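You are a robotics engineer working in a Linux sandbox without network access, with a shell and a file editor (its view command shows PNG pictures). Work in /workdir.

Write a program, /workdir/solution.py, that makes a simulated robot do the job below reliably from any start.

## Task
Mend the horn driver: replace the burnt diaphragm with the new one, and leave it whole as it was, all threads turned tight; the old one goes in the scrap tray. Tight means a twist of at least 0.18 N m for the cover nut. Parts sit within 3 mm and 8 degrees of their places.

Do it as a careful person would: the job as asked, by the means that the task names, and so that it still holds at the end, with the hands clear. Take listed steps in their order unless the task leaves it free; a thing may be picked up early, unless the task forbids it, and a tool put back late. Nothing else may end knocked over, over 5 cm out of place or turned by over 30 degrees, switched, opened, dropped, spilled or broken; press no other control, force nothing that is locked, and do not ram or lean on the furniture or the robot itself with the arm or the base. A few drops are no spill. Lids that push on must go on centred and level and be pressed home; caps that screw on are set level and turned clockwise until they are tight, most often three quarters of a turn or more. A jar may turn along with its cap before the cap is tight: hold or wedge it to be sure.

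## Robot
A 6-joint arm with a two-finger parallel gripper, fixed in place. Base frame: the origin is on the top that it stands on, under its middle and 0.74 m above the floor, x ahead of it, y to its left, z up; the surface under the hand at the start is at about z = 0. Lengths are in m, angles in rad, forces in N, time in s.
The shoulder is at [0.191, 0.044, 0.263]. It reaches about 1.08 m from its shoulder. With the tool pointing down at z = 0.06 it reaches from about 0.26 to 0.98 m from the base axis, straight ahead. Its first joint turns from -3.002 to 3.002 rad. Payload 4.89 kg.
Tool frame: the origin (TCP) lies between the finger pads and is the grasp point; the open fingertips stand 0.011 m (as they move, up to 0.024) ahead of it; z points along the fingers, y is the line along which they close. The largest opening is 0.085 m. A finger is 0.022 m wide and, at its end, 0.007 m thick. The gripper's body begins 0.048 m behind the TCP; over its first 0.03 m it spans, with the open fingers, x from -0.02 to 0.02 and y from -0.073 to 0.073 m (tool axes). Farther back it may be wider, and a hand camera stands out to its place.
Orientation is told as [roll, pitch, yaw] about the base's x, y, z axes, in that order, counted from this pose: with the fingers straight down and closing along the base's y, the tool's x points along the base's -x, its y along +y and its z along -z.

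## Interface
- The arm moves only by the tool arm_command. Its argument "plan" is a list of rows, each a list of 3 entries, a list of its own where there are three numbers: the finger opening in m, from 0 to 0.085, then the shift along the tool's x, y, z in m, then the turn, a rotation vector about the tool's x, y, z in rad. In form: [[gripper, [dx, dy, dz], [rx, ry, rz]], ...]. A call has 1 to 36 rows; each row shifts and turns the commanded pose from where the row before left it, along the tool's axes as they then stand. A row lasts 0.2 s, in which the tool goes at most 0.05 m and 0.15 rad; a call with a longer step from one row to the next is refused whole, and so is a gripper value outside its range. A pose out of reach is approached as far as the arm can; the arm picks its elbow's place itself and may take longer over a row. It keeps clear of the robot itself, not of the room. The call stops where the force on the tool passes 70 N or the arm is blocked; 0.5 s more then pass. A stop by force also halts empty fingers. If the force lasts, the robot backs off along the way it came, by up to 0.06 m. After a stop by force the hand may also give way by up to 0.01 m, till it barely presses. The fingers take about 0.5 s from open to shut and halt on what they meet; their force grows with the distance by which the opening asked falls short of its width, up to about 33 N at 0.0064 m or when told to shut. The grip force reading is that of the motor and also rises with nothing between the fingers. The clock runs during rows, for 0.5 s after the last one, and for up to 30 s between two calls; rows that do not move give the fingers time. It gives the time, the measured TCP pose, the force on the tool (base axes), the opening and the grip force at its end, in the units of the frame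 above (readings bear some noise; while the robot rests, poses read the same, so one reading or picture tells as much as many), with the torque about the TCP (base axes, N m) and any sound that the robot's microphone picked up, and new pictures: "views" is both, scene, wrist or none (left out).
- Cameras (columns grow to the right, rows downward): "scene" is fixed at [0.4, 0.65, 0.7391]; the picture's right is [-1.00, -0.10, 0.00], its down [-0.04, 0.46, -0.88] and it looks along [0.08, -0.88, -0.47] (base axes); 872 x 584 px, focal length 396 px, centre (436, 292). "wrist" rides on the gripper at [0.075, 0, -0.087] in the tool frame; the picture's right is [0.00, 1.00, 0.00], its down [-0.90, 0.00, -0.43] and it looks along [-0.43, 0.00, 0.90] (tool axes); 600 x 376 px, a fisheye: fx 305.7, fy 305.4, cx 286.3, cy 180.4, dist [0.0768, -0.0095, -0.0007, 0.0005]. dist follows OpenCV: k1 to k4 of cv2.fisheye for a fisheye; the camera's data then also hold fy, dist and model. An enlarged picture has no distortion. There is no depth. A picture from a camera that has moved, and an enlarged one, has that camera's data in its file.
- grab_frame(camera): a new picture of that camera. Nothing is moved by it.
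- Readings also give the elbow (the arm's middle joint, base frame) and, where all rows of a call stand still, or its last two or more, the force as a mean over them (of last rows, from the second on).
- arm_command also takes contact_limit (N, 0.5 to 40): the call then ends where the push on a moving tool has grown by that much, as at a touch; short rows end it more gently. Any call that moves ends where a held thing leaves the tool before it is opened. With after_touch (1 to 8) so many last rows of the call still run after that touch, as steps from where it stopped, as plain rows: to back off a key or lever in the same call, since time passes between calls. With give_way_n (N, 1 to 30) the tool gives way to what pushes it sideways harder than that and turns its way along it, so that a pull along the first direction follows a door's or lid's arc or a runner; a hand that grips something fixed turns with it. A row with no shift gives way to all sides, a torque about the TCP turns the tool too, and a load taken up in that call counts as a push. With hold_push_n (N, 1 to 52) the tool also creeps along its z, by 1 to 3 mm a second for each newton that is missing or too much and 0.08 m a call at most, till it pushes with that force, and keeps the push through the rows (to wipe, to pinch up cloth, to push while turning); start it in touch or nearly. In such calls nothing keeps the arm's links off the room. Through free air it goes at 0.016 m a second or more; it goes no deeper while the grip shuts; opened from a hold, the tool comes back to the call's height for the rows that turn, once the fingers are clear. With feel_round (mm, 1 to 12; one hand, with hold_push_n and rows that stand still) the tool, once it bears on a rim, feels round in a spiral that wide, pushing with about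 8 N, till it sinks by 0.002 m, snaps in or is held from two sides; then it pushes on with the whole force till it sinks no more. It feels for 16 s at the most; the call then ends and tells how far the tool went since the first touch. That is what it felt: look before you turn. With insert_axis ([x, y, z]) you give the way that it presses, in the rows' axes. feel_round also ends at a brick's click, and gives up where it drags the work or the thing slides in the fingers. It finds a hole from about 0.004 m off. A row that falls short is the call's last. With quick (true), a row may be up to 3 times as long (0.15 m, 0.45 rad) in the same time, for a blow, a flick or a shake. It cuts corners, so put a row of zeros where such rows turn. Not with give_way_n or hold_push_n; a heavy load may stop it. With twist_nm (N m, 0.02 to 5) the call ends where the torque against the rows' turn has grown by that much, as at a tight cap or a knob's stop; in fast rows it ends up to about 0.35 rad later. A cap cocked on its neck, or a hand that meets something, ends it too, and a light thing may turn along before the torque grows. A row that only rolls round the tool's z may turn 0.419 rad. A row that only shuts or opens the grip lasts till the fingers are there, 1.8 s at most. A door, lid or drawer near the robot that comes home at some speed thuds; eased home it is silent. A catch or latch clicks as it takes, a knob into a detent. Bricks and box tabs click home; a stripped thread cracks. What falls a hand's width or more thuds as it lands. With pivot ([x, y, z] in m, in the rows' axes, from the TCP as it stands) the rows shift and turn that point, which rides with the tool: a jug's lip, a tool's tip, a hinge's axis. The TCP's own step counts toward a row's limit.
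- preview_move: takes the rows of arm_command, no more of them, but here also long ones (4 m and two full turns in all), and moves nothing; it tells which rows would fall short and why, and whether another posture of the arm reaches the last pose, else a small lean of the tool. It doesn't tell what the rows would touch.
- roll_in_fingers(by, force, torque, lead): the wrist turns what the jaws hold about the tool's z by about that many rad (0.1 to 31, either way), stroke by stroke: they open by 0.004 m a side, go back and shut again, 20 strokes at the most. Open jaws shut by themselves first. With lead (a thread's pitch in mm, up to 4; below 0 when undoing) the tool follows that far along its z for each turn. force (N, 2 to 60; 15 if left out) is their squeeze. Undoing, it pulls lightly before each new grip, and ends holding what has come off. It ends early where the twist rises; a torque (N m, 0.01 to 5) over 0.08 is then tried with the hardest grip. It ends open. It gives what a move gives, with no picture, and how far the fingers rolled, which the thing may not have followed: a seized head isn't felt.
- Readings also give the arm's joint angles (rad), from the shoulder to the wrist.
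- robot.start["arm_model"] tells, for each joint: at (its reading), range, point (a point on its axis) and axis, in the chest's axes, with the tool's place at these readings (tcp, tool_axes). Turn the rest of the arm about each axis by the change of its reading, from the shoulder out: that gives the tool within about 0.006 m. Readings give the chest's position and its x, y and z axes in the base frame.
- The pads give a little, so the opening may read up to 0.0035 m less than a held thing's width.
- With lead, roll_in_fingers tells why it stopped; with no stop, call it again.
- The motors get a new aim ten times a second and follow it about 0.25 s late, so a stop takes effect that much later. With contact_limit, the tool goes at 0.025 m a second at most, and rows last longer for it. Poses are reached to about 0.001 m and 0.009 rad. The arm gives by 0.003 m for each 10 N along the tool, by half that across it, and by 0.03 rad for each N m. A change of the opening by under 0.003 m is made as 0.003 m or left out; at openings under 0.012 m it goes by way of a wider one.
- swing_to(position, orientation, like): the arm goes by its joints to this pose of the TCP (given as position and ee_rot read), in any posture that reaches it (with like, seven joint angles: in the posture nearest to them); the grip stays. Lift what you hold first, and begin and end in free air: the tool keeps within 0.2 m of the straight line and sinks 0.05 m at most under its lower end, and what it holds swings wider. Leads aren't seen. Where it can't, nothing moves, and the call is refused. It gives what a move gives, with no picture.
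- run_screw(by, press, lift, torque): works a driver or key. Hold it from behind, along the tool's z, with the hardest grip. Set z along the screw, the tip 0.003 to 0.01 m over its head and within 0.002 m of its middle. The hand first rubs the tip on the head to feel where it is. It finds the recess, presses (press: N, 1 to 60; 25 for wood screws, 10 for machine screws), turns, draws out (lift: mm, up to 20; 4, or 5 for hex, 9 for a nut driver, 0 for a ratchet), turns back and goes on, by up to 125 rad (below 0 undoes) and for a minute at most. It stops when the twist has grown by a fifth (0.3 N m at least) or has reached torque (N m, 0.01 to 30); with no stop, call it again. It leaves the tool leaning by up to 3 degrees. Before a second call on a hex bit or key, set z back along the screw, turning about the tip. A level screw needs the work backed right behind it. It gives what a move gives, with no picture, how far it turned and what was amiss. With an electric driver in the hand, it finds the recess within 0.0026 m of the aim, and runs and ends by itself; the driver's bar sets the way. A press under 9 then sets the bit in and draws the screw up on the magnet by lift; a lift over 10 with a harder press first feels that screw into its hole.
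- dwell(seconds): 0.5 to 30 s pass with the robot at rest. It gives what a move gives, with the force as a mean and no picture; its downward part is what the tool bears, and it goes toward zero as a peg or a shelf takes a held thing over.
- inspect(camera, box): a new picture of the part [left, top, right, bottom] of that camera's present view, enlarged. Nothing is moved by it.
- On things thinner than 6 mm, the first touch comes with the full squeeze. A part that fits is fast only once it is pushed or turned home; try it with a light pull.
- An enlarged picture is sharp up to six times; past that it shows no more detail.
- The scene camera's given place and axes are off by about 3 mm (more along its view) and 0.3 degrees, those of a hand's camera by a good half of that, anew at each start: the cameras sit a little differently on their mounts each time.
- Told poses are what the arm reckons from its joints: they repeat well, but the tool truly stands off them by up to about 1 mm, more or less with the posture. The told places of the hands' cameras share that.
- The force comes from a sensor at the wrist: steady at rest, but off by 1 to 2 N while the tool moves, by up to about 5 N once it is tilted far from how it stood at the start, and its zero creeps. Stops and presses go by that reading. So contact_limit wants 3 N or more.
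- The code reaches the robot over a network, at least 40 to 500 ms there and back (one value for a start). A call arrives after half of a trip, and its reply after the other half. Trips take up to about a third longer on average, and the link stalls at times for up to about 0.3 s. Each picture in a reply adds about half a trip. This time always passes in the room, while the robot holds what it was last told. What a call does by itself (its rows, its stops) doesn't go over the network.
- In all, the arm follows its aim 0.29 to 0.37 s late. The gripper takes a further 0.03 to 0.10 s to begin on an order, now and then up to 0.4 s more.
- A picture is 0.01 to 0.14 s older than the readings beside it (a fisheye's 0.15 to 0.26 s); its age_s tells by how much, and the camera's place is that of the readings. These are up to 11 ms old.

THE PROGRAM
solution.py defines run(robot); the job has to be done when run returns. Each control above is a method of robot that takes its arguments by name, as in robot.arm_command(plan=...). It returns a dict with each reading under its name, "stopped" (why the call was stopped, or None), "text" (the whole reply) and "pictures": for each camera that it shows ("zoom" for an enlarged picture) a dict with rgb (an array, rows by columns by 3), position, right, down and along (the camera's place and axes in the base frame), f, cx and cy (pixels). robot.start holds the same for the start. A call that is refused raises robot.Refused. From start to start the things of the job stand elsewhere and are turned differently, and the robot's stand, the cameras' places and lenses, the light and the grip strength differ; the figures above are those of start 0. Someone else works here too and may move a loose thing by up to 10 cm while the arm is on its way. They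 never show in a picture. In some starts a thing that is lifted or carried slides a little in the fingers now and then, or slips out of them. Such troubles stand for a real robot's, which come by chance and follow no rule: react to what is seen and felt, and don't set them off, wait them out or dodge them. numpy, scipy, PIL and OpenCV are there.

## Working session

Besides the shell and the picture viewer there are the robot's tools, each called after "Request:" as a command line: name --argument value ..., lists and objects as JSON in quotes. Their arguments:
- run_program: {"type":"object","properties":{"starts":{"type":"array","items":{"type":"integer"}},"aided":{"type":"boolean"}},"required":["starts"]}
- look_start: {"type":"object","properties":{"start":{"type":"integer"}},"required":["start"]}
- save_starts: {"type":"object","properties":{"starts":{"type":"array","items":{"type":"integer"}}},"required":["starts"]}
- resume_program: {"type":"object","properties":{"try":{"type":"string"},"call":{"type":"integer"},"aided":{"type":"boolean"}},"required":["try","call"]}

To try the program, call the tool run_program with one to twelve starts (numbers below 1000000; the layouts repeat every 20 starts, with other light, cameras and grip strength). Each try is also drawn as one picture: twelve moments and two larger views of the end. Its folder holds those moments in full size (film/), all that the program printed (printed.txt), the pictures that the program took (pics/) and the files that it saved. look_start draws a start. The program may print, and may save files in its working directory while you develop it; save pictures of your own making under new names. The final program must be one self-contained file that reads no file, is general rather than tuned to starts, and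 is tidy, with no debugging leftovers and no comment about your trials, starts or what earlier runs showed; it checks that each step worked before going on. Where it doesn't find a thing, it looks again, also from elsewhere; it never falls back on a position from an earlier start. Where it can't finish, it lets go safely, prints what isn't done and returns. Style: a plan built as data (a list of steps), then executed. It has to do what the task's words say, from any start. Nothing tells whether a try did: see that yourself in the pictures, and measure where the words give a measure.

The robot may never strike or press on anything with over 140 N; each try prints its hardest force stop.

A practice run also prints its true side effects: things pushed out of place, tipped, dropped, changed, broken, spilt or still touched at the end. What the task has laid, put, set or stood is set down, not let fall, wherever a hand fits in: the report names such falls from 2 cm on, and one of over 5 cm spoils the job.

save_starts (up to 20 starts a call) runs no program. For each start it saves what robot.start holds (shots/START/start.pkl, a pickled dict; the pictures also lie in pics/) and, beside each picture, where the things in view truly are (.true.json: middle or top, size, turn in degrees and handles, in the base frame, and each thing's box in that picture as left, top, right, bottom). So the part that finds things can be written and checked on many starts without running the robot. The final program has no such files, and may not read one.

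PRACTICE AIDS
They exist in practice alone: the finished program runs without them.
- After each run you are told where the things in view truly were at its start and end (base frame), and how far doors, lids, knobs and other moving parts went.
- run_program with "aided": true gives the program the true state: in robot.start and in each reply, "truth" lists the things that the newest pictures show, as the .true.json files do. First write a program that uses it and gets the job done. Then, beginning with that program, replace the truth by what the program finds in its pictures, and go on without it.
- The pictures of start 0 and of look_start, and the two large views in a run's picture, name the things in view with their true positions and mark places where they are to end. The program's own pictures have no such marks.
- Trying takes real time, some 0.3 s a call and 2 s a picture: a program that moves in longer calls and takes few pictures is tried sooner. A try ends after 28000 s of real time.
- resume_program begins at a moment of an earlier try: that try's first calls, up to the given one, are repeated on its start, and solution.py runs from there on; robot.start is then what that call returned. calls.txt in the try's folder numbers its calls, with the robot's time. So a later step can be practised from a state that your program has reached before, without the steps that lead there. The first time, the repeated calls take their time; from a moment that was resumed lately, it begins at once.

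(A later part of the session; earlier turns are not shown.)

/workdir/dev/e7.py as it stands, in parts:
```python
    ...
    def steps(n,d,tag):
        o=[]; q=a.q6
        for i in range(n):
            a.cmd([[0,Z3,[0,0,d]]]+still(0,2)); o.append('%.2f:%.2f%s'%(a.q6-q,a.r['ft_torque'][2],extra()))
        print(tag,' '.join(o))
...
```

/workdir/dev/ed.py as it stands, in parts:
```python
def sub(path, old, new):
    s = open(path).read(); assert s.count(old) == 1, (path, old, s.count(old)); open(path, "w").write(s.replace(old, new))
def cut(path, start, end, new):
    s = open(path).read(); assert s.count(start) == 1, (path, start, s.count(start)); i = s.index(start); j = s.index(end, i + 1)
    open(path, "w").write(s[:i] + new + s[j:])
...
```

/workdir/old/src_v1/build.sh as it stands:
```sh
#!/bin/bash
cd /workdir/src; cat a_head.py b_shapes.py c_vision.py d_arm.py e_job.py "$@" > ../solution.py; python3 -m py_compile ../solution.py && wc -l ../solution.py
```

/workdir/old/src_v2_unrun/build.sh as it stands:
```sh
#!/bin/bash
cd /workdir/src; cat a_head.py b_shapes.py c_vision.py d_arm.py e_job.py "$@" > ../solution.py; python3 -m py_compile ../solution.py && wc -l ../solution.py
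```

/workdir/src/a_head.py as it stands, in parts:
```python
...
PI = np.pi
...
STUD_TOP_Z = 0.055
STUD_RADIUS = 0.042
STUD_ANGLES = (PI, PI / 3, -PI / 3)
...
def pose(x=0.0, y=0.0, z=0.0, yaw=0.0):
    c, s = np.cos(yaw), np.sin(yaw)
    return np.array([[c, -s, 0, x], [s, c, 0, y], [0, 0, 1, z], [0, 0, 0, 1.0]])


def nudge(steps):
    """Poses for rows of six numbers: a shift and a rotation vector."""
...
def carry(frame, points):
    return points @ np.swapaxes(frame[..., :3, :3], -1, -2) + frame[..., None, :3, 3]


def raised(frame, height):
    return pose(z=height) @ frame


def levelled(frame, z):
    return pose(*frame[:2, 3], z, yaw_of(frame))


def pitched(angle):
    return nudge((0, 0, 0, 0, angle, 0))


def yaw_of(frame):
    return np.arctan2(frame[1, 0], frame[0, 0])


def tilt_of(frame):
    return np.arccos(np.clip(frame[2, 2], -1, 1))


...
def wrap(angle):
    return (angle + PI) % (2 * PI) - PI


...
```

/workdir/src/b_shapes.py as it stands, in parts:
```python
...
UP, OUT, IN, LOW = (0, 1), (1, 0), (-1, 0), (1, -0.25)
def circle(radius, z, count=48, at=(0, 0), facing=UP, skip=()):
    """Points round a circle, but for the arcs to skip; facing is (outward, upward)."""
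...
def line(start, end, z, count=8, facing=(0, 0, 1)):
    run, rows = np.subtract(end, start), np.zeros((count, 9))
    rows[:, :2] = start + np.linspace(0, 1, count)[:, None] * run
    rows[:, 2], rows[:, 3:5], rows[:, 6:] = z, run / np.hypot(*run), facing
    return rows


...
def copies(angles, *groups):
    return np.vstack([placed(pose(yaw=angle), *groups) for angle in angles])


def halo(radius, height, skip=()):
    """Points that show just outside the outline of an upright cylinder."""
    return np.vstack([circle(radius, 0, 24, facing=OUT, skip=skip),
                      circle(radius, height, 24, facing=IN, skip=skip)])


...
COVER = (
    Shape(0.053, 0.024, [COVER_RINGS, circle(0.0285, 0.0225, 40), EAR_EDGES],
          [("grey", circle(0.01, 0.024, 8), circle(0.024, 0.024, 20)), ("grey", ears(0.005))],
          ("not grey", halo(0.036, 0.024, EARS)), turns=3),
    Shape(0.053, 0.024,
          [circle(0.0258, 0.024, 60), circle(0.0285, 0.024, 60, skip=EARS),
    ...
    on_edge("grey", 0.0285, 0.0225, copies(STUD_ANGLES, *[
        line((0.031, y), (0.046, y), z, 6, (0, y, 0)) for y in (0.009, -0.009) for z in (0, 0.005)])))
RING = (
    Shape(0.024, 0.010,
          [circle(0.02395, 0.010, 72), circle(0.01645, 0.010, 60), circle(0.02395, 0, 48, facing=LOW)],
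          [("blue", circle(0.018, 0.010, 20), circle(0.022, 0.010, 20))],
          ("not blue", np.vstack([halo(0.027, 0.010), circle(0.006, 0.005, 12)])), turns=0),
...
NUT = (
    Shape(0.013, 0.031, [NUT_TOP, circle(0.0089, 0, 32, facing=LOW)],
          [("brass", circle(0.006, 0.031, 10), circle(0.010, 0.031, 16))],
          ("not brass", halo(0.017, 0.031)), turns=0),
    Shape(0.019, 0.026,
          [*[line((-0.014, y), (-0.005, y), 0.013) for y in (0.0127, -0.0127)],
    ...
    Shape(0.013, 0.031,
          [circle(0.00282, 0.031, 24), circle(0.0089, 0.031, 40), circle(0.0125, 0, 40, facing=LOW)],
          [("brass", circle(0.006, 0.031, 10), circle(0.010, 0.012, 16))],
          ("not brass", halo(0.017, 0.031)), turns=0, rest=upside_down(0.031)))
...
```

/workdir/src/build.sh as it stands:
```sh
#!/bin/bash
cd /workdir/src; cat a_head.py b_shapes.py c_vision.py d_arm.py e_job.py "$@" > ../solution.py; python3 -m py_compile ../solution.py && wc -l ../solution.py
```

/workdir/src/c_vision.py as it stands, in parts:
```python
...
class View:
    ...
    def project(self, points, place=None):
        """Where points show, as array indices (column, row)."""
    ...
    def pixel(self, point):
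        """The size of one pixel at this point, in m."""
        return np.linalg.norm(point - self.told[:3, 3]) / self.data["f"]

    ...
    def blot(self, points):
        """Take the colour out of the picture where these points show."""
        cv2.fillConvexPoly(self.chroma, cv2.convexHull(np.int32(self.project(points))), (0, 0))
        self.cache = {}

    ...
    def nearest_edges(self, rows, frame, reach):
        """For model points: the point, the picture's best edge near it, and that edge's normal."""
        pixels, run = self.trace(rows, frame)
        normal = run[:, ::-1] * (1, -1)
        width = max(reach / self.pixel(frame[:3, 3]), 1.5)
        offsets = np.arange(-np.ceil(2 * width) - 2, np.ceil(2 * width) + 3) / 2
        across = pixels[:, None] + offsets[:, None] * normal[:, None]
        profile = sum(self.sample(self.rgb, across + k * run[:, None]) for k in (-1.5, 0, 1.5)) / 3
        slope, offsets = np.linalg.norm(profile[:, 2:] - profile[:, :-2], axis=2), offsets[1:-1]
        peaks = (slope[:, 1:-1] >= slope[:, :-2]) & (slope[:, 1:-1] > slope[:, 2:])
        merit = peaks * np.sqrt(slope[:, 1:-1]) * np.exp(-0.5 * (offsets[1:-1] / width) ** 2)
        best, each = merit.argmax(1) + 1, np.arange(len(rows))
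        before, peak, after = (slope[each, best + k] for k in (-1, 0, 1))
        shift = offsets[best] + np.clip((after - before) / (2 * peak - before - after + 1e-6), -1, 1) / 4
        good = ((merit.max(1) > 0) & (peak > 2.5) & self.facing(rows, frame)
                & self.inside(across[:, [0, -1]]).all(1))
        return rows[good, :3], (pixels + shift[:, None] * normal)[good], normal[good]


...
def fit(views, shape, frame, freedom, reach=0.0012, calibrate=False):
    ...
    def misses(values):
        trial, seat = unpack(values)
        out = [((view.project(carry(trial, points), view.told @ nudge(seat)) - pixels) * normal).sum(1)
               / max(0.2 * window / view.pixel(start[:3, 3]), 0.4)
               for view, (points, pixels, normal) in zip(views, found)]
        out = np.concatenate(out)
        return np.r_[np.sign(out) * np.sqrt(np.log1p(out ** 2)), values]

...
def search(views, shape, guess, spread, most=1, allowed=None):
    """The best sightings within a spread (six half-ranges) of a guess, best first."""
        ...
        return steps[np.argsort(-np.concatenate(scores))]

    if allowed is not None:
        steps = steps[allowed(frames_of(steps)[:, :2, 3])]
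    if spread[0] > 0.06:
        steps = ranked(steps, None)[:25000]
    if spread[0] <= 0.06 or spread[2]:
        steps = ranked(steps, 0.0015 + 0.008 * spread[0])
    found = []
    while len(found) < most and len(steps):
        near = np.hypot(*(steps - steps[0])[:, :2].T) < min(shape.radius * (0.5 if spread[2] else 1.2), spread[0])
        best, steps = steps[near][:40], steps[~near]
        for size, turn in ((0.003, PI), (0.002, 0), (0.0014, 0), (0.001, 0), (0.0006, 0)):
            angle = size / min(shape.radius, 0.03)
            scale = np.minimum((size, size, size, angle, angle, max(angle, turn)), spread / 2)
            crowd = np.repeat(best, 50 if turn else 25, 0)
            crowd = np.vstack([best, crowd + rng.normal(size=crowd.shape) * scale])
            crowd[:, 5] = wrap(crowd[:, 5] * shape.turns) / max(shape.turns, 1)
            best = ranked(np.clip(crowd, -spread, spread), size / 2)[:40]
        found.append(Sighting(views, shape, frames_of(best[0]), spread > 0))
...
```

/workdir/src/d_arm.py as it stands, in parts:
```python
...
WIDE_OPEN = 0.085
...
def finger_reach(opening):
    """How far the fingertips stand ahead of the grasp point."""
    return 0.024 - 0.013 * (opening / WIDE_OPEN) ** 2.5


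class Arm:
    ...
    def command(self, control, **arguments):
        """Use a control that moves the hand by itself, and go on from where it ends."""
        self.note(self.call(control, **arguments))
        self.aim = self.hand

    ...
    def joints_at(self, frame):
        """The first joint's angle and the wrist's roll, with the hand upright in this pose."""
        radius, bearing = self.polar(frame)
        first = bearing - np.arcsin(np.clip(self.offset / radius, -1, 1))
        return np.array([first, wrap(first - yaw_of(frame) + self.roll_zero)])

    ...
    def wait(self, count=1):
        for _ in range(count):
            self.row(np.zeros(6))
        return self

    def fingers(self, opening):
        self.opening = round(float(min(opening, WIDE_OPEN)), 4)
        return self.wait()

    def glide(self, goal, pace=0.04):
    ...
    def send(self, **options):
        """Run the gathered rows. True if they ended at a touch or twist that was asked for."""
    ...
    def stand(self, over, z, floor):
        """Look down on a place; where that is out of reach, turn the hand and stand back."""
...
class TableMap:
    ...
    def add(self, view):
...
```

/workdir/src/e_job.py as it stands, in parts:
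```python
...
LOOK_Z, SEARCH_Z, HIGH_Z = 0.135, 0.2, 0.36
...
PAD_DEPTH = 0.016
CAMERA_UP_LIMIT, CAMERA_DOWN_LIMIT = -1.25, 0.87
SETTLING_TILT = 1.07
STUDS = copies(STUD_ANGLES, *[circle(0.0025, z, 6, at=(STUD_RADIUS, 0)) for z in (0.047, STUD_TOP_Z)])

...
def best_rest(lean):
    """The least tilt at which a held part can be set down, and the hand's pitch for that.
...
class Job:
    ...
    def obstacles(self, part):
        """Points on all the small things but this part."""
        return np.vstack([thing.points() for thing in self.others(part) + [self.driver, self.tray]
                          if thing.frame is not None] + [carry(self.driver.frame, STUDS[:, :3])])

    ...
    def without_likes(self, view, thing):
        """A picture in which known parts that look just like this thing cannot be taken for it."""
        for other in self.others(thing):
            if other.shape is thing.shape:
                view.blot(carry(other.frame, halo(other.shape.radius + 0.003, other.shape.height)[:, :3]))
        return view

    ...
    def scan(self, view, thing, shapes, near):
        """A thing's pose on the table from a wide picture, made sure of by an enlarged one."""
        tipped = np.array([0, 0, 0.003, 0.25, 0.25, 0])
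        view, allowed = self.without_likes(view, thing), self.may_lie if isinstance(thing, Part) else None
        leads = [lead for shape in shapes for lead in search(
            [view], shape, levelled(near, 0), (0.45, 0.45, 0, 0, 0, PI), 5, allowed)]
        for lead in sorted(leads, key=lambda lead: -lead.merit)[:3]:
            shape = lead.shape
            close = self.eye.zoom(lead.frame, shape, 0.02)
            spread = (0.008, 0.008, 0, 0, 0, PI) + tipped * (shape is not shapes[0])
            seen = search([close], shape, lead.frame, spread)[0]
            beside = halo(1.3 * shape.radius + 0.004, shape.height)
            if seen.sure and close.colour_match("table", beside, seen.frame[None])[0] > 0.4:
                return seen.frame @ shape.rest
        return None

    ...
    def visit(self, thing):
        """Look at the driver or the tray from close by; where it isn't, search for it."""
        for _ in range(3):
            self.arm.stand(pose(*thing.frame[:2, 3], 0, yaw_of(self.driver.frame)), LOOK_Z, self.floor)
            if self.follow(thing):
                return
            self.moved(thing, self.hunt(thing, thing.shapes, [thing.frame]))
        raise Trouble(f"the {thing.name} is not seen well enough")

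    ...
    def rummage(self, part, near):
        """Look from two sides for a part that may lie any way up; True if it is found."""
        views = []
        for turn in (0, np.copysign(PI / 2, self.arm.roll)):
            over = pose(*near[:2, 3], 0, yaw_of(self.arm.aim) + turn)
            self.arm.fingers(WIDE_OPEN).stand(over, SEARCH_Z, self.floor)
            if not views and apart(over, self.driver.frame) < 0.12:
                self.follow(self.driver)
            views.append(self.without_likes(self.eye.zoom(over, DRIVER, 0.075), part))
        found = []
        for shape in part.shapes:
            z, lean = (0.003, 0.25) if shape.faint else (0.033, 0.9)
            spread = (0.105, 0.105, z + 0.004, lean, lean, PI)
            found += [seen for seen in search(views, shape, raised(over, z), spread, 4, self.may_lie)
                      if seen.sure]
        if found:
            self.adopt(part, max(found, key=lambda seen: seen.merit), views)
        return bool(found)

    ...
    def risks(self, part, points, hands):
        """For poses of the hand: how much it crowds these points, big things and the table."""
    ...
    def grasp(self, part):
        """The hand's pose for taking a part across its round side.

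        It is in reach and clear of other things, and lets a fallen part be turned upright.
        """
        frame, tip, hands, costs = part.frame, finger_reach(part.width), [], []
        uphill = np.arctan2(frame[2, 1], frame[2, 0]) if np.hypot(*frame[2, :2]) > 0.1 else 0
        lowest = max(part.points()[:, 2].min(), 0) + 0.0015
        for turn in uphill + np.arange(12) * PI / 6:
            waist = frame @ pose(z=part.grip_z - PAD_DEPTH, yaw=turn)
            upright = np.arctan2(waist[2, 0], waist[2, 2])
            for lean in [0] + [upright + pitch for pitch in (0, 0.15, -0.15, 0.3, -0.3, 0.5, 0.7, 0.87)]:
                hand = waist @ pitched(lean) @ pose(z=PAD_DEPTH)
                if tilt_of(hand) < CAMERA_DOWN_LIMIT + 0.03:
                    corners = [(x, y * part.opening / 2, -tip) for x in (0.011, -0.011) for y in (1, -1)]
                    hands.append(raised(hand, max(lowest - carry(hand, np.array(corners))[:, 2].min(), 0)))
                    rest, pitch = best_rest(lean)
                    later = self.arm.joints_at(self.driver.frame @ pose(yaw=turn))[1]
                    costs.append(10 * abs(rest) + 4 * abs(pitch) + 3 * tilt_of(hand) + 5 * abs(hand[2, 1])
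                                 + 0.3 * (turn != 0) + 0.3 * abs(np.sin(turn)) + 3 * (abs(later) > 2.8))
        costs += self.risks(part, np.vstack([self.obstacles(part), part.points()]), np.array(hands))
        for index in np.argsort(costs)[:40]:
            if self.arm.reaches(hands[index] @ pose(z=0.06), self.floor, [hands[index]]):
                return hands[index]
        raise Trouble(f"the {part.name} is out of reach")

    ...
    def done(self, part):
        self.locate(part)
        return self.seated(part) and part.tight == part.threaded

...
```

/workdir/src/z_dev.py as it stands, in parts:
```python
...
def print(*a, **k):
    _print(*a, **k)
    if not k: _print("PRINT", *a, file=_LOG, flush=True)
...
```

```bash
cd /workdir; sed -n 340,680p src/e_job.py; cat src/z_dev.py src/h_inject.py src/h_some.py src/h_flip.py
```

```text
        """A place in the tray, counted from the tray, that the held part can be brought to."""
        inward = -self.tray.frame[:2, 3] / np.hypot(*self.tray.frame[:2, 3])
        for shift in (0, 0.012, -0.012):
            for turn in (0, PI / 2, -PI / 2, PI):
                spot = pose(*self.tray.frame[:2, 3] + shift * inward, TRAY_FLOOR_Z,
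                            yaw_of(self.driver.frame) + turn)
                hand = spot @ np.linalg.inv(self.in_hand)
                if self.arm.reaches(raised(hand, 0.04), self.floor, [hand]):
                    return between(self.tray.frame, spot)
        raise Trouble("the tray is out of reach")

    # ------------------------------------------------------------ handling

    def check_grip(self, part):
        if abs(self.arm.gap - part.width) > 0.003:
            raise Trouble(f"the {part.name} is not between the fingers")

    def pick(self, part):
        """Take a part that has just been located, off its thread if it is on one."""
        arm, hand = self.arm, self.grasp(part)
        top = part.points(between(hand, part.frame))[:, 2].max()
        above = hand @ pose(z=min(top + 0.032, 0.055))
        arm.fingers(part.opening).travel(above, self.floor)
        arm.settle(above)
        if arm.glide(hand, 0.004).send(contact_limit=6) and between(hand, arm.hand)[2, 3] > 0.003:
            raise Trouble(f"the fingers met something on the way to the {part.name}")
        arm.fingers(part.squeeze).wait(2).send()
        self.check_grip(part)
        self.in_hand = between(arm.hand, part.frame)
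        if self.stud_under(part) is not None:
            self.unscrew(part)
        self.held, arm.load, gripped = part, part.width, arm.aim
        if arm.lift(0.006, 0.002).lift(0.018, 0.005).send(contact_limit=10):
            self.held = arm.load = None
            arm.glide(gripped, 0.005).send()
            raise Trouble(f"the {part.name} does not come away")

    def line_up(self, target, exact):
        """Bring the held part to a pose, allowing for how it sits in the fingers."""
        arm, part = self.arm, self.held
        near_enough = np.array([0.0005, 0.0005, 0.002, 0.015, 0.015, 0.014]) * (1 if exact else 5)
        for _ in range(4):
            guess = arm.hand @ self.in_hand
            view = self.eye.zoom(guess, part.shape)
            seen = track([view], part.shape, guess, FREE)
            if not seen.sure:
                seen = search([view], part.shape, guess, (0.012, 0.012, 0.012, 0.7, 0.7, 0.8), 4)[0]
            if not seen.sure:
                if exact:
                    raise Trouble(f"the {part.name} is not seen well in the fingers")
                return
            self.in_hand = between(arm.hand, seen.frame)
            if exact and tilt_of(self.in_hand) > 0.12:
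                raise Trouble(f"the {part.name} sits askew in the fingers")
            if np.all(np.abs(steps_of(between(target, seen.frame))) < near_enough):
                return
            arm.settle(target @ np.linalg.inv(self.in_hand))

    def lower(self, base, place, lead):
        """Carry the held part to a place on a base (None: the table) and lower it till it touches.

        Returns how far above that place it came to rest.
        """
        arm, above = self.arm, raised(place, lead) @ np.linalg.inv(self.in_hand)
        arm.travel(base.frame @ above if base else above, self.floor)
        if base and not self.follow(base):
            self.moved(base, self.hunt(base, base.shapes, [base.frame]))
            arm.travel(base.frame @ above, self.floor)
            if not self.follow(base):
                raise Trouble(f"the {base.name} is not seen well enough")
        target = base.frame @ place if base else place
        if tilt_of(self.in_hand) < 0.5:
            self.line_up(raised(target, lead), exact=base is self.driver)
        height = (arm.hand @ self.in_hand)[2, 3] - target[2, 3]
        arm.lift(-height - 0.003, 0.002).send(contact_limit=4)
        return (arm.hand @ self.in_hand)[2, 3] - target[2, 3]

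    def release(self):
        arm, part = self.arm, self.held
        part.frame = arm.hand @ self.in_hand
        self.held = arm.load = None
        arm.fingers(part.opening).wait().glide(arm.aim @ pose(z=0.05), 0.015).lift(0.01).send()

    def park(self):
        """Set the held part down on the table."""
        for _ in range(3):
            spot, tipped = self.free_spot(self.held), tilt_of(self.in_hand) > 0.3
            if self.lower(None, spot, 0.025 if tipped else 0.012) < (0.014 if tipped else 0.006):
                return self.release()
            self.map.block(spot)
            self.arm.lift(0.02).send()
        raise Trouble(f"something is in the way of the {self.held.name}")

    def feel_home(self, place):
        """Press on a part that has stopped short; one with holes feels round for the studs."""
        arm, part = self.arm, self.held
        arm.wait(10).send(hold_push_n=6, **({"feel_round": 3} if part.shapes in (NUT, COVER) else {}))
        arm.aim = arm.hand
        if (arm.hand @ self.in_hand)[2, 3] - place[2, 3] > 0.002:
            raise Trouble(f"the {part.name} does not go down to its place")

    # ------------------------------------------------------------ threads

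    def regrip(self, nut, roll):
        """Let go of a nut on its stud, roll the wrist to this reading, and grip again."""
        self.arm.fingers(nut.opening).spin(self.arm.roll - roll).wait().fingers(0)

    def comes_free(self):
        """Try the gripped nut with a light pull."""
        arm = self.arm
        arm.wait(3).send()
        before = arm.reading["mean force"][2]
        arm.lift(0.002).wait(3).send()
        if arm.reading["mean force"][2] > before - 3:
            return True
        arm.lift(-0.002).wait().send()
        return False

    def unscrew(self, nut):
        needed = (THREAD_Z - nut.frame[2, 3]) / PITCH * 2 * PI
        nut.tight = False
        for strokes in range(12):
            if strokes * STROKE > needed - 4 and self.comes_free():
                self.in_hand = pose(z=-nut.grip_z)
                return
            self.regrip(nut, WRIST_LIMIT)
            self.arm.spin(STROKE, STROKE / (2 * PI) * PITCH).wait().send()
            self.check_grip(nut)
        raise Trouble(f"the {nut.name} does not come off")

    def screw_down(self, nut):
        """Start the held nut on its thread, run it down and tighten it."""
        arm, stud = self.arm, self.driver.frame @ nut.seat
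        start, axis = arm.aim, levelled(arm.hand @ self.in_hand, 0)
        for angle in np.linspace(0, min(WRIST_LIMIT - arm.roll, 2.5), 19)[1:]:
            arm.glide(axis @ pose(z=-angle / (2 * PI) * PITCH, yaw=-angle) @ between(axis, start))
        arm.send()
        self.held = arm.load = None
        nut.frame = levelled(stud, THREAD_Z)
        upright = pose(*stud[:2, 3], THREAD_Z + nut.grip_z, yaw_of(arm.aim))
        arm.fingers(nut.opening).glide(upright, 0.005).send()
        arm.settle(upright)
        for _ in range(9):
            self.regrip(nut, -WRIST_LIMIT)
            arm.send()
            self.check_grip(nut)
            snug = arm.spin(-STROKE, -STROKE / (2 * PI) * PITCH).wait().send(twist_nm=0.15)
            if snug or arm.hand[2, 3] < NUT_SEAT_Z + nut.grip_z - 0.0005:
                break
        arm.fingers(nut.opening).wait().send()
        arm.command("roll_in_fingers", by=9, torque=TIGHT_NM, lead=PITCH * 1000)
        nut.frame, nut.tight = stud, "torque asked" in arm.reading["text"]
        arm.fingers(max(arm.gap, nut.opening)).lift(0.03).send()

    # ------------------------------------------------------------ the steps of the plan

    def find_driver(self):
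        arm = self.arm
        views = (View(arm.robot.start["pictures"]["scene"], Camera()), self.eye.first)
        leads = [lead for view in views for lead in search(
            [view], WHOLE_DRIVER, WORLD, (1, 1, 0, 0, 0, PI), 4,
            lambda places: np.abs(np.hypot(*places.T) - 0.6) < 0.35)]
        leads = [lead.frame for lead in sorted(leads, key=lambda lead: -lead.merit)[:3]]
        with suppress(Trouble):
            arm.glide(levelled(arm.aim, HIGH_Z)).send()
        for goal in (levelled(lead, HIGH_Z) for lead in leads):
            if arm.reaches(goal, lambda places: HIGH_Z):
                break
            with suppress(Trouble):
                arm.command("swing_to", position=goal[:3, 3].tolist(), like=arm.reading["joint angles"],
                            orientation=[0, 0, float(wrap(yaw_of(goal) + PI))])
                break
        self.driver.frame = self.hunt(self.driver, [WHOLE_DRIVER], leads + [arm.hand])

    def survey(self):
        """Map the table round the driver, and find the tray and the new diaphragm."""
        wanted = (self.tray, self.parts["new diaphragm"])
        for turn in (0, 2 * PI / 3, -2 * PI / 3):
            view = self.overview(self.driver.frame @ pose(yaw=turn))
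            for thing in wanted:
                if thing.frame is None:
                    thing.frame = self.scan(view, thing, [thing.shape], self.driver.frame)
        for thing in wanted:
            if thing.frame is None:
                thing.frame = self.hunt(thing, thing.shapes, [self.driver.frame])

    def calibrate(self):
        """Learn how the camera sits on the hand from three looks at the driver."""
        arm, driver, views = self.arm, self.driver, []
        way = np.copysign(1, arm.joints_at(driver.frame)[1])
        for turn, z, side in ((PI, 0.17, 0.015), (PI / 2, 0.115, -0.015), (0, LOOK_Z, 0)):
            arm.stand(driver.frame @ pose(0, side, 0, way * turn), z, lambda places: z)
            views.append(self.eye.zoom(driver.frame, WHOLE_DRIVER, 0.012))
        frame = search(views[-1:], WHOLE_DRIVER, driver.frame, (0.015, 0.015, 0, 0, 0, PI))[0].frame
        for reach in (0.004, 0.0008):
            frame = fit(views, WHOLE_DRIVER, frame, FLAT, reach, calibrate=True)
        if min(edge_score([view], WHOLE_DRIVER, frame[None])[0] for view in views) < 0.55:
            self.eye.camera.mount = np.zeros(6)
            driver.frame = self.hunt(driver, [WHOLE_DRIVER], [driver.frame])
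            raise Trouble("the looks at the driver do not agree")
        driver.frame = frame
        for part in self.parts.values():
            if part.frame is None:
                part.frame = frame @ part.seat

    def set_aside(self, name):
        """See to it that a part stands upright on the table."""
        part = self.parts[name]
        for _ in range(5):
            self.locate(part)
            if self.parked(part):
                return
            self.pick(part)
            self.park()
        raise Trouble(f"the {name} does not lie flat on the table")

    def scrap(self, name):
        """See to it that a part lies in the scrap tray."""
        part = self.parts[name]
        self.visit(self.tray)
        self.locate(part)
        if self.in_tray(part):
            return
        if tilt_of(part.frame) > 0.05:
            self.set_aside(name)
        self.pick(part)
        if self.lower(self.tray, self.tray_spot(), 0.036) > 0.01:
            raise Trouble(f"something is in the way of the {name}")
        self.release()
        self.locate(part)
        if not self.in_tray(part):
            raise Trouble(f"the {name} is not in the tray")

    def mount(self, name):
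        """See to it that a part sits in its place on the driver; a nut, that it is tight."""
        part = self.parts[name]
        if part.tried:
            if self.done(part):
                return
            self.set_aside(name)
            self.visit(self.driver)
            if part.beneath:
                self.mount(part.beneath)
        part.tried = True
        self.set_aside(name)
        self.pick(part)
        place = part.seat
        if part.threaded:
            place = pose(*place[:2, 3], THREAD_Z, yaw_of(self.in_hand))
        if self.lower(self.driver, place, part.seat[2, 3] + part.lead - place[2, 3]) > 0.002:
            self.feel_home(place)
        if part.threaded:
            self.screw_down(part)
        else:
            self.release()
        if not self.done(part):
            raise Trouble(f"the {name} does not sit as it should")

    def done(self, part):
        self.locate(part)
        return self.seated(part) and part.tight == part.threaded

    def check(self):
        """Look the finished work over once more; seated nuts mean that all beneath is seated."""
        self.scrap("burnt diaphragm")
        for nut in NUTS:
            self.mount(nut)

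    def withdraw(self):
        self.arm.fingers(WIDE_OPEN).glide(levelled(self.arm.aim, max(self.arm.aim[2, 3], 0.25))).send()

    def let_go(self):
        """After trouble: put down what is held, open the fingers and lift the hand clear."""
        arm, part = self.arm, self.held
        if arm.load:
            with suppress(Trouble, Slipped):
                arm.lift(0.025, 0.01).send()
                return self.park()
        if arm.load:
            with suppress(Trouble, Slipped):
                arm.lift(-arm.aim[2, 3], 0.003).send(contact_limit=4)
                return self.release()
        if part:
            part.frame, part.lost = levelled(arm.hand @ self.in_hand, 0), True
            self.held = arm.load = None
        else:
            arm.fingers(max(arm.opening, arm.gap + 0.008)).wait()
        arm.glide(arm.aim @ pose(z=0.03), 0.015).lift(0.01).send()


NUTS = ("nut 1", "nut 2", "nut 3")
PLAN = [
    ("find the driver", Job.find_driver),
    ("find the tray, the new diaphragm and room on the table", Job.survey),
    ("measure the driver", Job.calibrate),
    *[(f"unscrew {nut}", Job.set_aside, nut) for nut in NUTS],
    ("lift off the cover", Job.set_aside, "cover"),
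    ("lift off the clamp ring", Job.set_aside, "clamp ring"),
    ("put the burnt diaphragm in the scrap tray", Job.scrap, "burnt diaphragm"),
    ("fit the new diaphragm", Job.mount, "new diaphragm"),
    ("put the clamp ring back", Job.mount, "clamp ring"),
    ("put the cover back", Job.mount, "cover"),
    *[(f"screw {nut} on tight", Job.mount, nut) for nut in NUTS],
    ("look the work over", Job.check),
    ("take the hand away", Job.withdraw),
]
ATTEMPTS = 6


def attempt(job, title, action, *arguments):
    """Do one step, trying again after trouble; True if it got done."""
    for _ in range(ATTEMPTS):
        try:
            action(job, *arguments)
            return True
        except (Trouble, Slipped) as trouble:
            print(f"{title}: {trouble}")
            with suppress(Trouble):
                job.let_go()
    return False


def run(robot):
    job = Job(robot)
    for index, step in enumerate(PLAN):
        if not attempt(job, *step):
            print("Not done: " + "; ".join(title for title, *_ in PLAN[index:-1]) + ".")
            attempt(job, *PLAN[-1])
            return
    print("The driver is mended and the burnt diaphragm is in the scrap tray.")


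# ======== development logging (not part of the final program)
import traceback, time as _time
_LOG = open("log.txt", "w")
def _log(*a):
    print(*a, file=_LOG, flush=True)
def _f(fr):
    return "(%.4f %.4f %.4f yaw %.1f tilt %.1f)" % (*fr[:3, 3], np.degrees(yaw_of(fr)), np.degrees(tilt_of(fr)))
_STD = ('time_s','position','ee_rot','contact_force','ft_torque','finger_gap','finger_force','joint angles','elbow','chest','joints allow','mean force')
class _Spy:
    def __init__(s, robot):
        s.r, s.start, s.Refused, s.n, s.truth, s.seen = robot, robot.start, robot.Refused, 0, [], {}
    def __getattr__(s, name):
        def call(**k):
            try:
                r = getattr(s.r, name)(**k)
            except s.Refused as e:
                _log("   REFUSED", name, e, k); raise
            s.n += 1
            if name in ("inspect", "grab_frame"):
                s.truth = r.get("truth", [])
                _log("  ", s.n, name)
                for t in s.truth:
                    if t["name"] in ("new diaphragm", "scrap tray", "driver magnet", "driver leaflet"):
                        c = np.array(t["centre"]); old = s.seen.get(t["name"]); s.seen[t["name"]] = c
                        if old is not None and np.linalg.norm(c - old) > 0.004: _log("   TRUTH MOVED", t["name"], old, c)
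            elif name == "preview_move":
                if "every" not in r["text"]: _log("  ", s.n, "preview", r["text"][:120])
            else:
                ex = " | ".join(l for l in r["text"].split("\n") if not l.startswith(_STD))
                _log("  ", s.n, name[:4], len(k.get("plan", [])), {a: b for a, b in k.items() if a not in ("plan", "views", "like")} or "", "t", r["time_s"], r["position"], r["ee_rot"], "F", r.get("mean force", r["contact_force"]), "Tz", r["ft_torque"][2], "gap", r["finger_gap"], "q6", r["joint angles"][6], ex[:200])
            return r
        return call
_NAMES = {id(sh): n for n, shs in (("cover nut", NUT), ("driver cover", COVER), ("clamp ring", RING), ("burnt diaphragm", BURNT_DIAPHRAGM), ("new diaphragm", NEW_DIAPHRAGM), ("driver magnet", (DRIVER, WHOLE_DRIVER)), ("scrap tray", (TRAY,))) for sh in shs}
def _wrap_vision(name):
    inner = globals()[name]
    def outer(views, shape, *a, **k):
        _DEPTH[0] += 1
        try: r = inner(views, shape, *a, **k)
        finally: _DEPTH[0] -= 1
        b = (r[0] if r else None) if isinstance(r, list) else r
        if b is not None and not _DEPTH[0]:
            nm = _NAMES.get(id(shape), "?"); ts = [t for t in _SPY[0].truth if t["name"] == nm]
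            t = min(ts, key=lambda t: np.linalg.norm(np.array(t["centre"][:2]) - b.frame[:2, 3])) if ts else None
            _log("      ", name, nm, _f(b.frame @ shape.rest), "e%.2f b%.2f a%.2f" % (b.edges, b.body, b.around), "TRUE %s foot %s yaw %s tilt %s" % (t["centre"][:2], t["foot_top_z"][0], t["yaw"] - 90, t["tilt"]) if t else "")
        return r
    globals()[name] = outer
_DEPTH, _SPY = [0], [None]
_wrap_vision("search"); _wrap_vision("track")
def _wrap_method(name):
    inner = getattr(Job, name)
    def outer(self, *a, **k):
        _log(name.upper(), *[getattr(x, "name", x if isinstance(x, (str, float)) else "") for x in a])
        r = inner(self, *a, **k)
        if name == "lower": _log("   rest height %.4f" % r)
        if name in ("measure", "rummage"): _log("   ->", r, _f(a[0].frame))
        if name in ("free_spot", "grasp"): _log("   ->", _f(r))
        if name == "line_up": _log("   in hand", _f(self.in_hand))
        return r
    setattr(Job, name, outer)
for _n in "hunt locate measure grasp pick line_up lower release free_spot unscrew screw_down feel_home let_go visit rummage".split(): _wrap_method(_n)
_attempt = attempt
def attempt(job, title, *a):
    _log("=====", title, job.arm.reading["time_s"])
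    r = _attempt(job, title, *a)
    if title.startswith("measure"): _log("mount", (job.eye.camera.mount * 1000).round(2), _f(job.driver.frame))
    if title.startswith("find the tray") and job.map is not None:
        cv2.imwrite("map.png", cv2.resize(np.hstack([job.map.bare * 255., job.map.room * 1000, job.map.open * 1000]).clip(0, 255).astype(np.uint8), None, fx=2, fy=2, interpolation=0))
    return r
_print = print
def print(*a, **k):
    _print(*a, **k)
    if not k: _print("PRINT", *a, file=_LOG, flush=True)
_run = run
def run(robot):
    _SPY[0] = _Spy(robot)
    DEV_HOOK(_SPY[0])
    try: _run(_SPY[0])
    except Exception:
        _log(traceback.format_exc()); _print(traceback.format_exc()[-700:])
def DEV_HOOK(spy): pass

import random as _random, json as _json
_JOB = [None]
_init = Job.__init__
def _init2(self, robot):
    _init(self, robot); _JOB[0] = self
Job.__init__ = _init2
def _inject(spy, decide):
    """decide(part name) -> True to drop the part somewhere in this carry"""
    real = spy.r
    rng = _random.Random(int(abs(sum(spy.start["position"])) * 1e4) + int(spy.start["pictures"]["scene"]["rgb"][::7, ::7].sum()) % 9973)
    class R:
        start, Refused = real.start, real.Refused
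        def __getattr__(s, name):
            if name != "arm_command": return getattr(real, name)
            def cmd(plan, **k):
                job = _JOB[0]
                way = np.hypot(*np.sum([r[1] for r in plan], 0)[:2])
                if job and job.held and way > 0.05 and len(k) == 1 and decide(job.held.name, rng):
                    n = rng.randrange(0, max(len(plan) - 6, 1))
                    _log("INJECT drop", job.held.name, "row", n, "of", len(plan))
                    wide = min(job.held.width + 0.02, 0.085)
                    plan = plan[:n] + [[wide, *r[1:]] for r in plan[n:n + 4]] + [[wide, [0, 0, 0], [0, 0, 0]]] * 2 + [[plan[0][0], [0, 0, 0], [0, 0, 0]]] * 3
                    r = dict(real.arm_command(plan=plan[:36], **k)); r["stopped"] = "the held thing left the tool"
                    return r
                return real.arm_command(plan=plan, **k)
            return cmd
    spy.r = R()
def DEV_HOOK(spy):
    count = {}
    def decide(name, rng):
        if sum(count.values()) < 4 and count.get(name, 0) < 2 and rng.random() < (0.15 if name.startswith("nut") else 0.35):
            count[name] = count.get(name, 0) + 1
            return True
    _inject(spy, decide)
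def _flip(job, name):
    part = job.parts[name]
    job.locate(part)
    real = part.frame
    part.frame = real @ upside_down(part.shape.height)
    gz = part.grip_z
    part.grip_z = PAD_DEPTH + part.shape.height - (gz - PAD_DEPTH)
    edges = part.shape.edges
    part.shape.edges = placed(upside_down(part.shape.height), edges)
    try:
        _log("INJECT flip", name)
        job.pick(part); job.park()
    finally:
        part.grip_z, part.shape.edges = gz, edges
    part.lost = True
def DEV_HOOK(spy):
    i = [t[0] for t in PLAN].index("lift off the clamp ring")
    extra = []
    for name in ("cover", "nut 1", "new diaphragm", "cover"):
        extra += [("flip " + name, _flip, name), ("right " + name, Job.set_aside, name)]
    PLAN[i:-1] = extra
ATTEMPTS = 2
```

```bash
cd /workdir; cat dev/brief.py; cat runs/020_start59/printed.txt; grep -n "=====\|PRINT\|INJECT" runs/020_start59/log.txt | tail -20
```

```text
import sys, re
def brief(path, start, n):
    L = open(path).read().split("\n")
    i = next(k for k, l in enumerate(L) if start in l)
    out, prev = [], 0
    for l in L[i:]:
        if "preview" in l: prev += 1; continue
        if re.match(r"\s+\d+ (inspect|grab_frame)", l) or l.startswith(("LOCATE", "MEASURE", "GRASP", "LINE_UP")): continue
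        m = re.match(r"\s+(\d+) (arm_|dwel|roll|swin) \d+ (\{.*?\})? ?t \S+ (\[.*?\]) (\[.*?\]) F (\[.*?\]) Tz \S+ gap (\S+) q6 \S+ (.*)", l)
        if m:
            if not (m[3] or m[8].strip()) or m[2] == "dwel": continue
            l = "  %s %s %s F%s g%s %s" % (m[1], m[4], m[5], m[6], m[7], m[8][:45])
        l = l.replace("       ", " ").replace("driver cover", "cov").replace("new diaphragm", "new").replace("cover nut", "nut")
        if prev: out.append("  (%d previews failed)" % prev); prev = 0
        out.append(l[:150])
        if len(out) >= n: break
    print("\n".join(out))
brief(sys.argv[1], sys.argv[2], int(sys.argv[3]))
flip cover: the part left the fingers
flip cover: the fingers met something on the way to the cover
Not done: flip cover; right cover; flip nut 1; right nut 1; flip new diaphragm; right new diaphragm; flip cover; right cover.
1:===== find the driver 0.0
11:===== find the tray, the new diaphragm and room on the table 11.9
31:===== measure the driver 44.9
40:===== unscrew nut 1 61.7
90:===== unscrew nut 2 159.4
140:===== unscrew nut 3 258.1
193:===== lift off the cover 358.4
233:===== flip cover 394.8
242:INJECT flip cover
260:PRINT flip cover: the part left the fingers
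282:INJECT flip cover
291:PRINT flip cover: the fingers met something on the way to the cover
294:PRINT Not done: flip cover; right cover; flip nut 1; right nut 1; flip new diaphragm; right new diaphragm; flip cover; right cover.
295:===== take the hand away 474.9
```

```bash
cd /workdir; sed -n 233,296p runs/020_start59/log.txt | cut -c1-220
```

```text
===== flip cover 394.8
LOCATE cover
MEASURE cover
GRASP cover
   -> (0.1089 -0.6493 0.0295 yaw 180.0 tilt 0.0)
   141 arm_ 4  t 398.6 [0.1084, -0.6498, 0.09] [0.007, 0.0, 0.0] F [-0.12, -0.32, 0.6] Tz 0.02 gap 0.0672 q6 -1.703 
   142 inspect
       track driver cover (0.1086 -0.6494 -0.0002 yaw -179.9 tilt 0.2) e0.81 b1.00 a1.00 TRUE [0.118, -0.65] foot 0.0 yaw -180.0 tilt 0
   -> True (0.1085 -0.6494 0.0000 yaw 180.0 tilt 0.0)
INJECT flip cover
PICK cover
GRASP cover
   -> (0.1024 -0.6600 0.0238 yaw -120.0 tilt 49.8)
   144 arm_ 22  t 406.1 [0.0846, -0.6902, 0.053] [-0.009, -0.867, 1.054] F [-0.46, 1.01, 3.39] Tz -0.07 gap 0.0672 q6 -2.958 
   145 arm_ 12 {'contact_limit': 6} t 409.5 [0.1023, -0.6599, 0.0236] [0.004, -0.873, 1.045] F [-0.8, 0.4, 2.2] Tz -0.05 gap 0.0668 q6 -2.944 
   146 arm_ 3  t 411.3 [0.1021, -0.6601, 0.0237] [0.004, -0.873, 1.045] F [-0.33, 0.13, 2.53] Tz 0.02 gap 0.0568 q6 -2.944 
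   147 arm_ 7 {'contact_limit': 10} t 413.7 [0.1023, -0.6601, 0.0475] [0.004, -0.873, 1.045] F [-1.2, 0.1, 1.8] Tz -0.08 gap 0.0568 q6 -2.944 
FREE_SPOT cover
   148 preview would fall short: row 8, 9, 12 (row 8: joint 3 at its end (1 is at the shoulder); short by 0.021 m and 0.035 rad; no cle
   149 preview would fall short: row 8, 9, 10, 12, 13 (row 8: joint 3 at its end (1 is at the shoulder); short by 0.003 m and 0.14 rad;
   150 preview would fall short: row 12 (row 12: joint 3 at its end (1 is at the shoulder); short by 0.05 m and 0.0 rad; no clear postu
   151 preview would fall short: row 11 (row 11: joint 3 at its end (1 is at the shoulder); short by 0.029 m and 0.0 rad; no clear post
   152 preview would fall short: row 9, 10, 12, 13 (row 9: joint 3 at its end (1 is at the shoulder); short by 0.021 m and 0.035 rad; n
   -> (0.0600 -0.6700 0.0234 yaw 43.1 tilt 58.4)
LOWER   0.025
   154 arm_ 33  t 420.2 [0.0864, -0.666, 0.0895] [-0.004, 0.002, 0.372] F [0.2, -0.4, 0.0] Tz 0.02 gap 0.0 q6 -2.107 stopped in row 14: the held thing left the tool; the commanded pose is now the measured one
   155 dwel 0 {'seconds': 0.5} t 421.6 [0.0867, -0.6657, 0.0894] [-0.004, 0.002, 0.373] F [-0.02, -0.53, -0.04] Tz 0.01 gap 0.0 q6 -2.107 
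PRINT flip cover: the part left the fingers
LET_GO
   156 arm_ 3  t 423.2 [0.0869, -0.6656, 0.1292] [-0.004, 0.002, 0.373] F [0.7, 0.2, -0.6] Tz 0.01 gap 0.0 q6 -2.107 
LOCATE cover
RUMMAGE cover 
   158 arm_ 9  t 427.4 [0.0941, -0.6631, 0.2007] [-0.004, 0.002, 0.373] F [-0.1, -0.26, 0.38] Tz 0.01 gap 0.0852 q6 -2.096 
   159 inspect
   161 arm_ 18  t 433.1 [0.0942, -0.6628, 0.2003] [-0.002, 0.003, -1.196] F [-0.42, -0.19, -0.11] Tz 0.0 gap 0.0852 q6 -0.525 
   162 inspect
       search driver cover (0.0701 -0.7000 -0.0005 yaw 163.2 tilt 0.3) e0.84 b1.00 a1.00 TRUE [0.079, -0.704] foot 0.0 yaw -197.0 tilt 0
       search driver cover (0.0657 -0.6980 0.0202 yaw 163.8 tilt 146.6) e0.54 b0.93 a1.00 TRUE [0.079, -0.704] foot 0.0 yaw -197.0 tilt 0
       search driver cover (0.0417 -0.6951 0.0213 yaw 56.3 tilt 86.6) e0.28 b0.98 a0.54 TRUE [0.079, -0.704] foot 0.0 yaw -197.0 tilt 0
   -> True (0.0701 -0.7000 0.0000 yaw 163.2 tilt 0.0)
RUMMAGE cover 
   164 arm_ 7  t 445.6 [0.0698, -0.7003, 0.1997] [-0.002, 0.003, -1.196] F [-0.26, -0.24, 0.07] Tz 0.02 gap 0.0852 q6 -0.552 
   165 inspect
   167 arm_ 17  t 451.1 [0.0699, -0.7004, 0.1996] [0.003, 0.004, -2.772] F [0.18, -0.63, -0.41] Tz 0.02 gap 0.0852 q6 1.021 
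   168 inspect
       search driver cover (0.0707 -0.7001 -0.0007 yaw 43.2 tilt 0.6) e0.82 b1.00 a1.00 TRUE [0.079, -0.704] foot 0.0 yaw -197.0 tilt 0
       search driver cover (0.0724 -0.6989 0.0211 yaw 43.3 tilt 162.7) e0.53 b0.87 a1.00 TRUE [0.079, -0.704] foot 0.0 yaw -197.0 tilt 0
       search driver cover (0.0990 -0.6829 0.0235 yaw 155.6 tilt 83.6) e0.31 b0.90 a0.47 TRUE [0.079, -0.704] foot 0.0 yaw -197.0 tilt 0
   -> True (0.0707 -0.7001 0.0000 yaw 163.2 tilt 0.0)
INJECT flip cover
PICK cover
GRASP cover
   -> (0.0824 -0.7036 0.0238 yaw -16.8 tilt 49.8)
   170 arm_ 19  t 466.1 [0.1168, -0.7139, 0.0535] [0.002, -0.871, 2.849] F [-1.76, 1.36, 0.17] Tz 0.15 gap 0.0672 q6 2.176 
   171 arm_ 2  t 467.5 [0.1152, -0.7134, 0.0535] [0.002, -0.869, 2.848] F [-1.4, 1.2, 0.1] Tz 0.1 gap 0.0672 q6 2.175 
   172 arm_ 2  t 468.9 [0.1152, -0.7134, 0.0535] [0.002, -0.871, 2.848] F [-1.4, 1.1, 0.0] Tz 0.09 gap 0.0672 q6 2.175 
   173 arm_ 2  t 470.3 [0.1164, -0.7138, 0.0526] [0.002, -0.871, 2.848] F [-1.2, 1.4, 0.2] Tz 0.14 gap 0.0672 q6 2.176 
   174 arm_ 12 {'contact_limit': 6} t 472.7 [0.1027, -0.7099, 0.0419] [-0.004, -0.871, 2.852] F [-2.1, 1.9, 1.8] Tz 0.17 gap 0.0676 q6 2.155 stopped in row 7: the force on the tool changed by as much as was asked; the co
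PRINT flip cover: the fingers met something on the way to the cover
LET_GO
   175 arm_ 5  t 474.9 [0.1256, -0.7169, 0.0712] [-0.009, -0.864, 2.85] F [-1.8, 1.3, -0.7] Tz 0.08 gap 0.0752 q6 2.189 
PRINT Not done: flip cover; right cover; flip nut 1; right nut 1; flip new diaphragm; right new diaphragm; flip cover; right cover.
===== take the hand away 474.9
   176 arm_ 8  t 477.7 [0.1255, -0.7167, 0.25] [0.0, 0.002, 2.85] F [-0.3, -0.6, -0.3] Tz 0.01 gap 0.0852 q6 1.765 
```

```bash
cd /workdir; cat dev/ed.py; awk 'length > 100 {print FILENAME":"FNR": "length}' src/[a-e]_*.py; python3 - <<'E'
import re,ast
s="".join(open(f"src/{n}.py").read() for n in "a_head b_shapes c_vision d_arm e_job".split())
t=ast.parse(s)
names=set()
for n in ast.walk(t):
    if isinstance(n,(ast.FunctionDef,ast.ClassDef)): names.add(n.name)
    if isinstance(n,ast.Name) and isinstance(n.ctx,ast.Store): names.add(n.id)
    if isinstance(n,ast.Attribute) and isinstance(n.ctx,ast.Store): names.add(n.attr)
print([n for n in names if len(re.findall(r"\b"+n+r"\b",s))<2])
E
```

```text
def sub(path, old, new):
    s = open(path).read(); assert s.count(old) == 1, (path, old, s.count(old)); open(path, "w").write(s.replace(old, new))
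def cut(path, start, end, new):
    s = open(path).read(); assert s.count(start) == 1, (path, start, s.count(start)); i = s.index(start); j = s.index(end, i + 1)
    open(path, "w").write(s[:i] + new + s[j:])
A, B, C, D, J = ("/workdir/src/" + n for n in ("a_head.py", "b_shapes.py", "c_vision.py", "d_arm.py", "e_job.py"))
src/b_shapes.py:141: 102
src/b_shapes.py:144: 103
src/b_shapes.py:162: 101
src/c_vision.py:145: 105
src/c_vision.py:179: 103
src/c_vision.py:239: 114
src/e_job.py:11: 102
src/e_job.py:135: 106
src/e_job.py:151: 106
src/e_job.py:193: 103
src/e_job.py:243: 101
src/e_job.py:298: 105
src/e_job.py:301: 105
src/e_job.py:302: 107
src/e_job.py:305: 106
src/e_job.py:306: 104
src/e_job.py:436: 102
src/e_job.py:509: 104
src/e_job.py:609: 103
[]
```

```bash
cd /workdir; cp -r src old/src_v2b; python3 - <<'E'
import sys; sys.path.insert(0,"dev")
from ed import *
sub(B,'''        line((0.031, y), (0.046, y), z, 6, (0, y, 0)) for y in (0.009, -0.009) for z in (0, 0.005)])))''',
'''        line((0.031, y), (0.046, y), z, 6, (0, y, 0))
        for y in (0.009, -0.009) for z in (0, 0.005)])))''')
sub(B,'''          [circle(0.02395, 0.010, 72), circle(0.01645, 0.010, 60), circle(0.02395, 0, 48, facing=LOW)],''',
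'''          [circle(0.02395, 0.010, 72), circle(0.01645, 0.010, 60),
           circle(0.02395, 0, 48, facing=LOW)],''')
sub(B,'''          [circle(0.00282, 0.031, 24), circle(0.0089, 0.031, 40), circle(0.0125, 0, 40, facing=LOW)],''',
'''          [circle(0.00282, 0.031, 24), circle(0.0089, 0.031, 40),
           circle(0.0125, 0, 40, facing=LOW)],''')
sub(C,'''        shift = offsets[best] + np.clip((after - before) / (2 * peak - before - after + 1e-6), -1, 1) / 4
''','''        skew = (after - before) / (2 * peak - before - after + 1e-6)
        shift = offsets[best] + np.clip(skew, -1, 1) / 4
''')
sub(C,'''        out = [((view.project(carry(trial, points), view.told @ nudge(seat)) - pixels) * normal).sum(1)
               / max(0.2 * window / view.pixel(start[:3, 3]), 0.4)
               for view, (points, pixels, normal) in zip(views, found)]
        out = np.concatenate(out)
''','''        out = []
        for view, (points, pixels, normal) in zip(views, found):
            off = view.project(carry(trial, points), view.told @ nudge(seat)) - pixels
            out.append((off * normal).sum(1) / max(0.2 * window / view.pixel(start[:3, 3]), 0.4))
        out = np.concatenate(out)
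''')
sub(C,'''    found = []
    while len(found) < most and len(steps):
        near = np.hypot(*(steps - steps[0])[:, :2].T) < min(shape.radius * (0.5 if spread[2] else 1.2), spread[0])
''','''    found, distinct = [], min(shape.radius * (0.5 if spread[2] else 1.2), spread[0])
    while len(found) < most and len(steps):
        near = np.hypot(*(steps - steps[0])[:, :2].T) < distinct
''')
sub(J,'''STUDS = copies(STUD_ANGLES, *[circle(0.0025, z, 6, at=(STUD_RADIUS, 0)) for z in (0.047, STUD_TOP_Z)])''',
'''STUDS = copies(STUD_ANGLES, *[circle(0.0025, z, 6, (STUD_RADIUS, 0)) for z in (0.047, STUD_TOP_Z)])''')
sub(J,'''                view.blot(carry(other.frame, halo(other.shape.radius + 0.003, other.shape.height)[:, :3]))
''','''                rim = halo(other.shape.radius + 0.003, other.shape.height)
                view.blot(carry(other.frame, rim[:, :3]))
''')
sub(J,'''        view, allowed = self.without_likes(view, thing), self.may_lie if isinstance(thing, Part) else None
''','''        view = self.without_likes(view, thing)
        allowed = self.may_lie if isinstance(thing, Part) else None
''')
sub(J,'''            self.arm.stand(pose(*thing.frame[:2, 3], 0, yaw_of(self.driver.frame)), LOOK_Z, self.floor)
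''','''            over = pose(*thing.frame[:2, 3], 0, yaw_of(self.driver.frame))
            self.arm.stand(over, LOOK_Z, self.floor)
''')
sub(J,'''            found += [seen for seen in search(views, shape, raised(over, z), spread, 4, self.may_lie)
                      if seen.sure]
''','''            sightings = search(views, shape, raised(over, z), spread, 4, self.may_lie)
            found += [seen for seen in sightings if seen.sure]
''')
cut(J,'''        frame, tip, hands, costs = part.frame''','''        for index in np.argsort(costs)[:40]''','''        frame, tip, hands, costs = part.frame, finger_reach(part.width), [], []
        uphill = np.arctan2(frame[2, 1], frame[2, 0]) if np.hypot(*frame[2, :2]) > 0.1 else 0
        lowest = max(part.points()[:, 2].min(), 0) + 0.0015
        tips = np.array([(x, y * part.opening / 2, -tip) for x in (0.011, -0.011) for y in (1, -1)])
        for turn in uphill + np.arange(12) * PI / 6:
            waist = frame @ pose(z=part.grip_z - PAD_DEPTH, yaw=turn)
            upright = np.arctan2(waist[2, 0], waist[2, 2])
            later = self.arm.joints_at(self.driver.frame @ pose(yaw=turn))[1]
            awkward = 0.3 * (turn != 0) + 0.3 * abs(np.sin(turn)) + 3 * (abs(later) > 2.8)
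            for lean in (0, *upright + np.array([0, 0.15, -0.15, 0.3, -0.3, 0.5, 0.7, 0.87])):
                hand = waist @ pitched(lean) @ pose(z=PAD_DEPTH)
                if tilt_of(hand) < CAMERA_DOWN_LIMIT + 0.03:
                    hands.append(raised(hand, max(lowest - carry(hand, tips)[:, 2].min(), 0)))
                    rest, pitch = best_rest(lean)
                    costs.append(10 * abs(rest) + 4 * abs(pitch) + 3 * tilt_of(hand)
                                 + 5 * abs(hand[2, 1]) + awkward)
        points = np.vstack([self.obstacles(part), part.points()])
        costs = self.risks(part, points, np.array(hands)) + costs
''')
sub(J,'''        arm.wait(10).send(hold_push_n=6, **({"feel_round": 3} if part.shapes in (NUT, COVER) else {}))
''','''        feel = {"feel_round": 3} if part.shapes in (NUT, COVER) else {}
        arm.wait(10).send(hold_push_n=6, **feel)
''')
sub(J,'''                arm.command("swing_to", position=goal[:3, 3].tolist(), like=arm.reading["joint angles"],
                            orientation=[0, 0, float(wrap(yaw_of(goal) + PI))])
''','''                arm.command("swing_to", position=goal[:3, 3].tolist(),
                            orientation=[0, 0, float(wrap(yaw_of(goal) + PI))],
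                            like=arm.reading["joint angles"])
''')
sub(J,'''        self.arm.fingers(WIDE_OPEN).glide(levelled(self.arm.aim, max(self.arm.aim[2, 3], 0.25))).send()
''','''        arm = self.arm
        arm.fingers(WIDE_OPEN).glide(levelled(arm.aim, max(arm.aim[2, 3], 0.25))).send()
''')
sub(J,'''ATTEMPTS = 6
''','''ATTEMPTS = 6
SETBACKS = (Trouble, Slipped, ValueError, IndexError, cv2.error)
''')
sub(J,'''    """Do one step, trying again after trouble; True if it got done."""
''','''    """Do one step; after trouble or a picture it can't work out, try again. True if it got done."""
''')
sub(J,'''        except (Trouble, Slipped) as trouble:
            print(f"{title}: {trouble}")
            with suppress(Trouble):
''','''        except SETBACKS as setback:
            print(f"{title}: {setback}")
            with suppress(*SETBACKS):
''')
E
awk 'length > 100 {print FILENAME":"FNR": "length}' src/[a-e]_*.py; src/build.sh z_dev.py
```

```text
1498 ../solution.py
```

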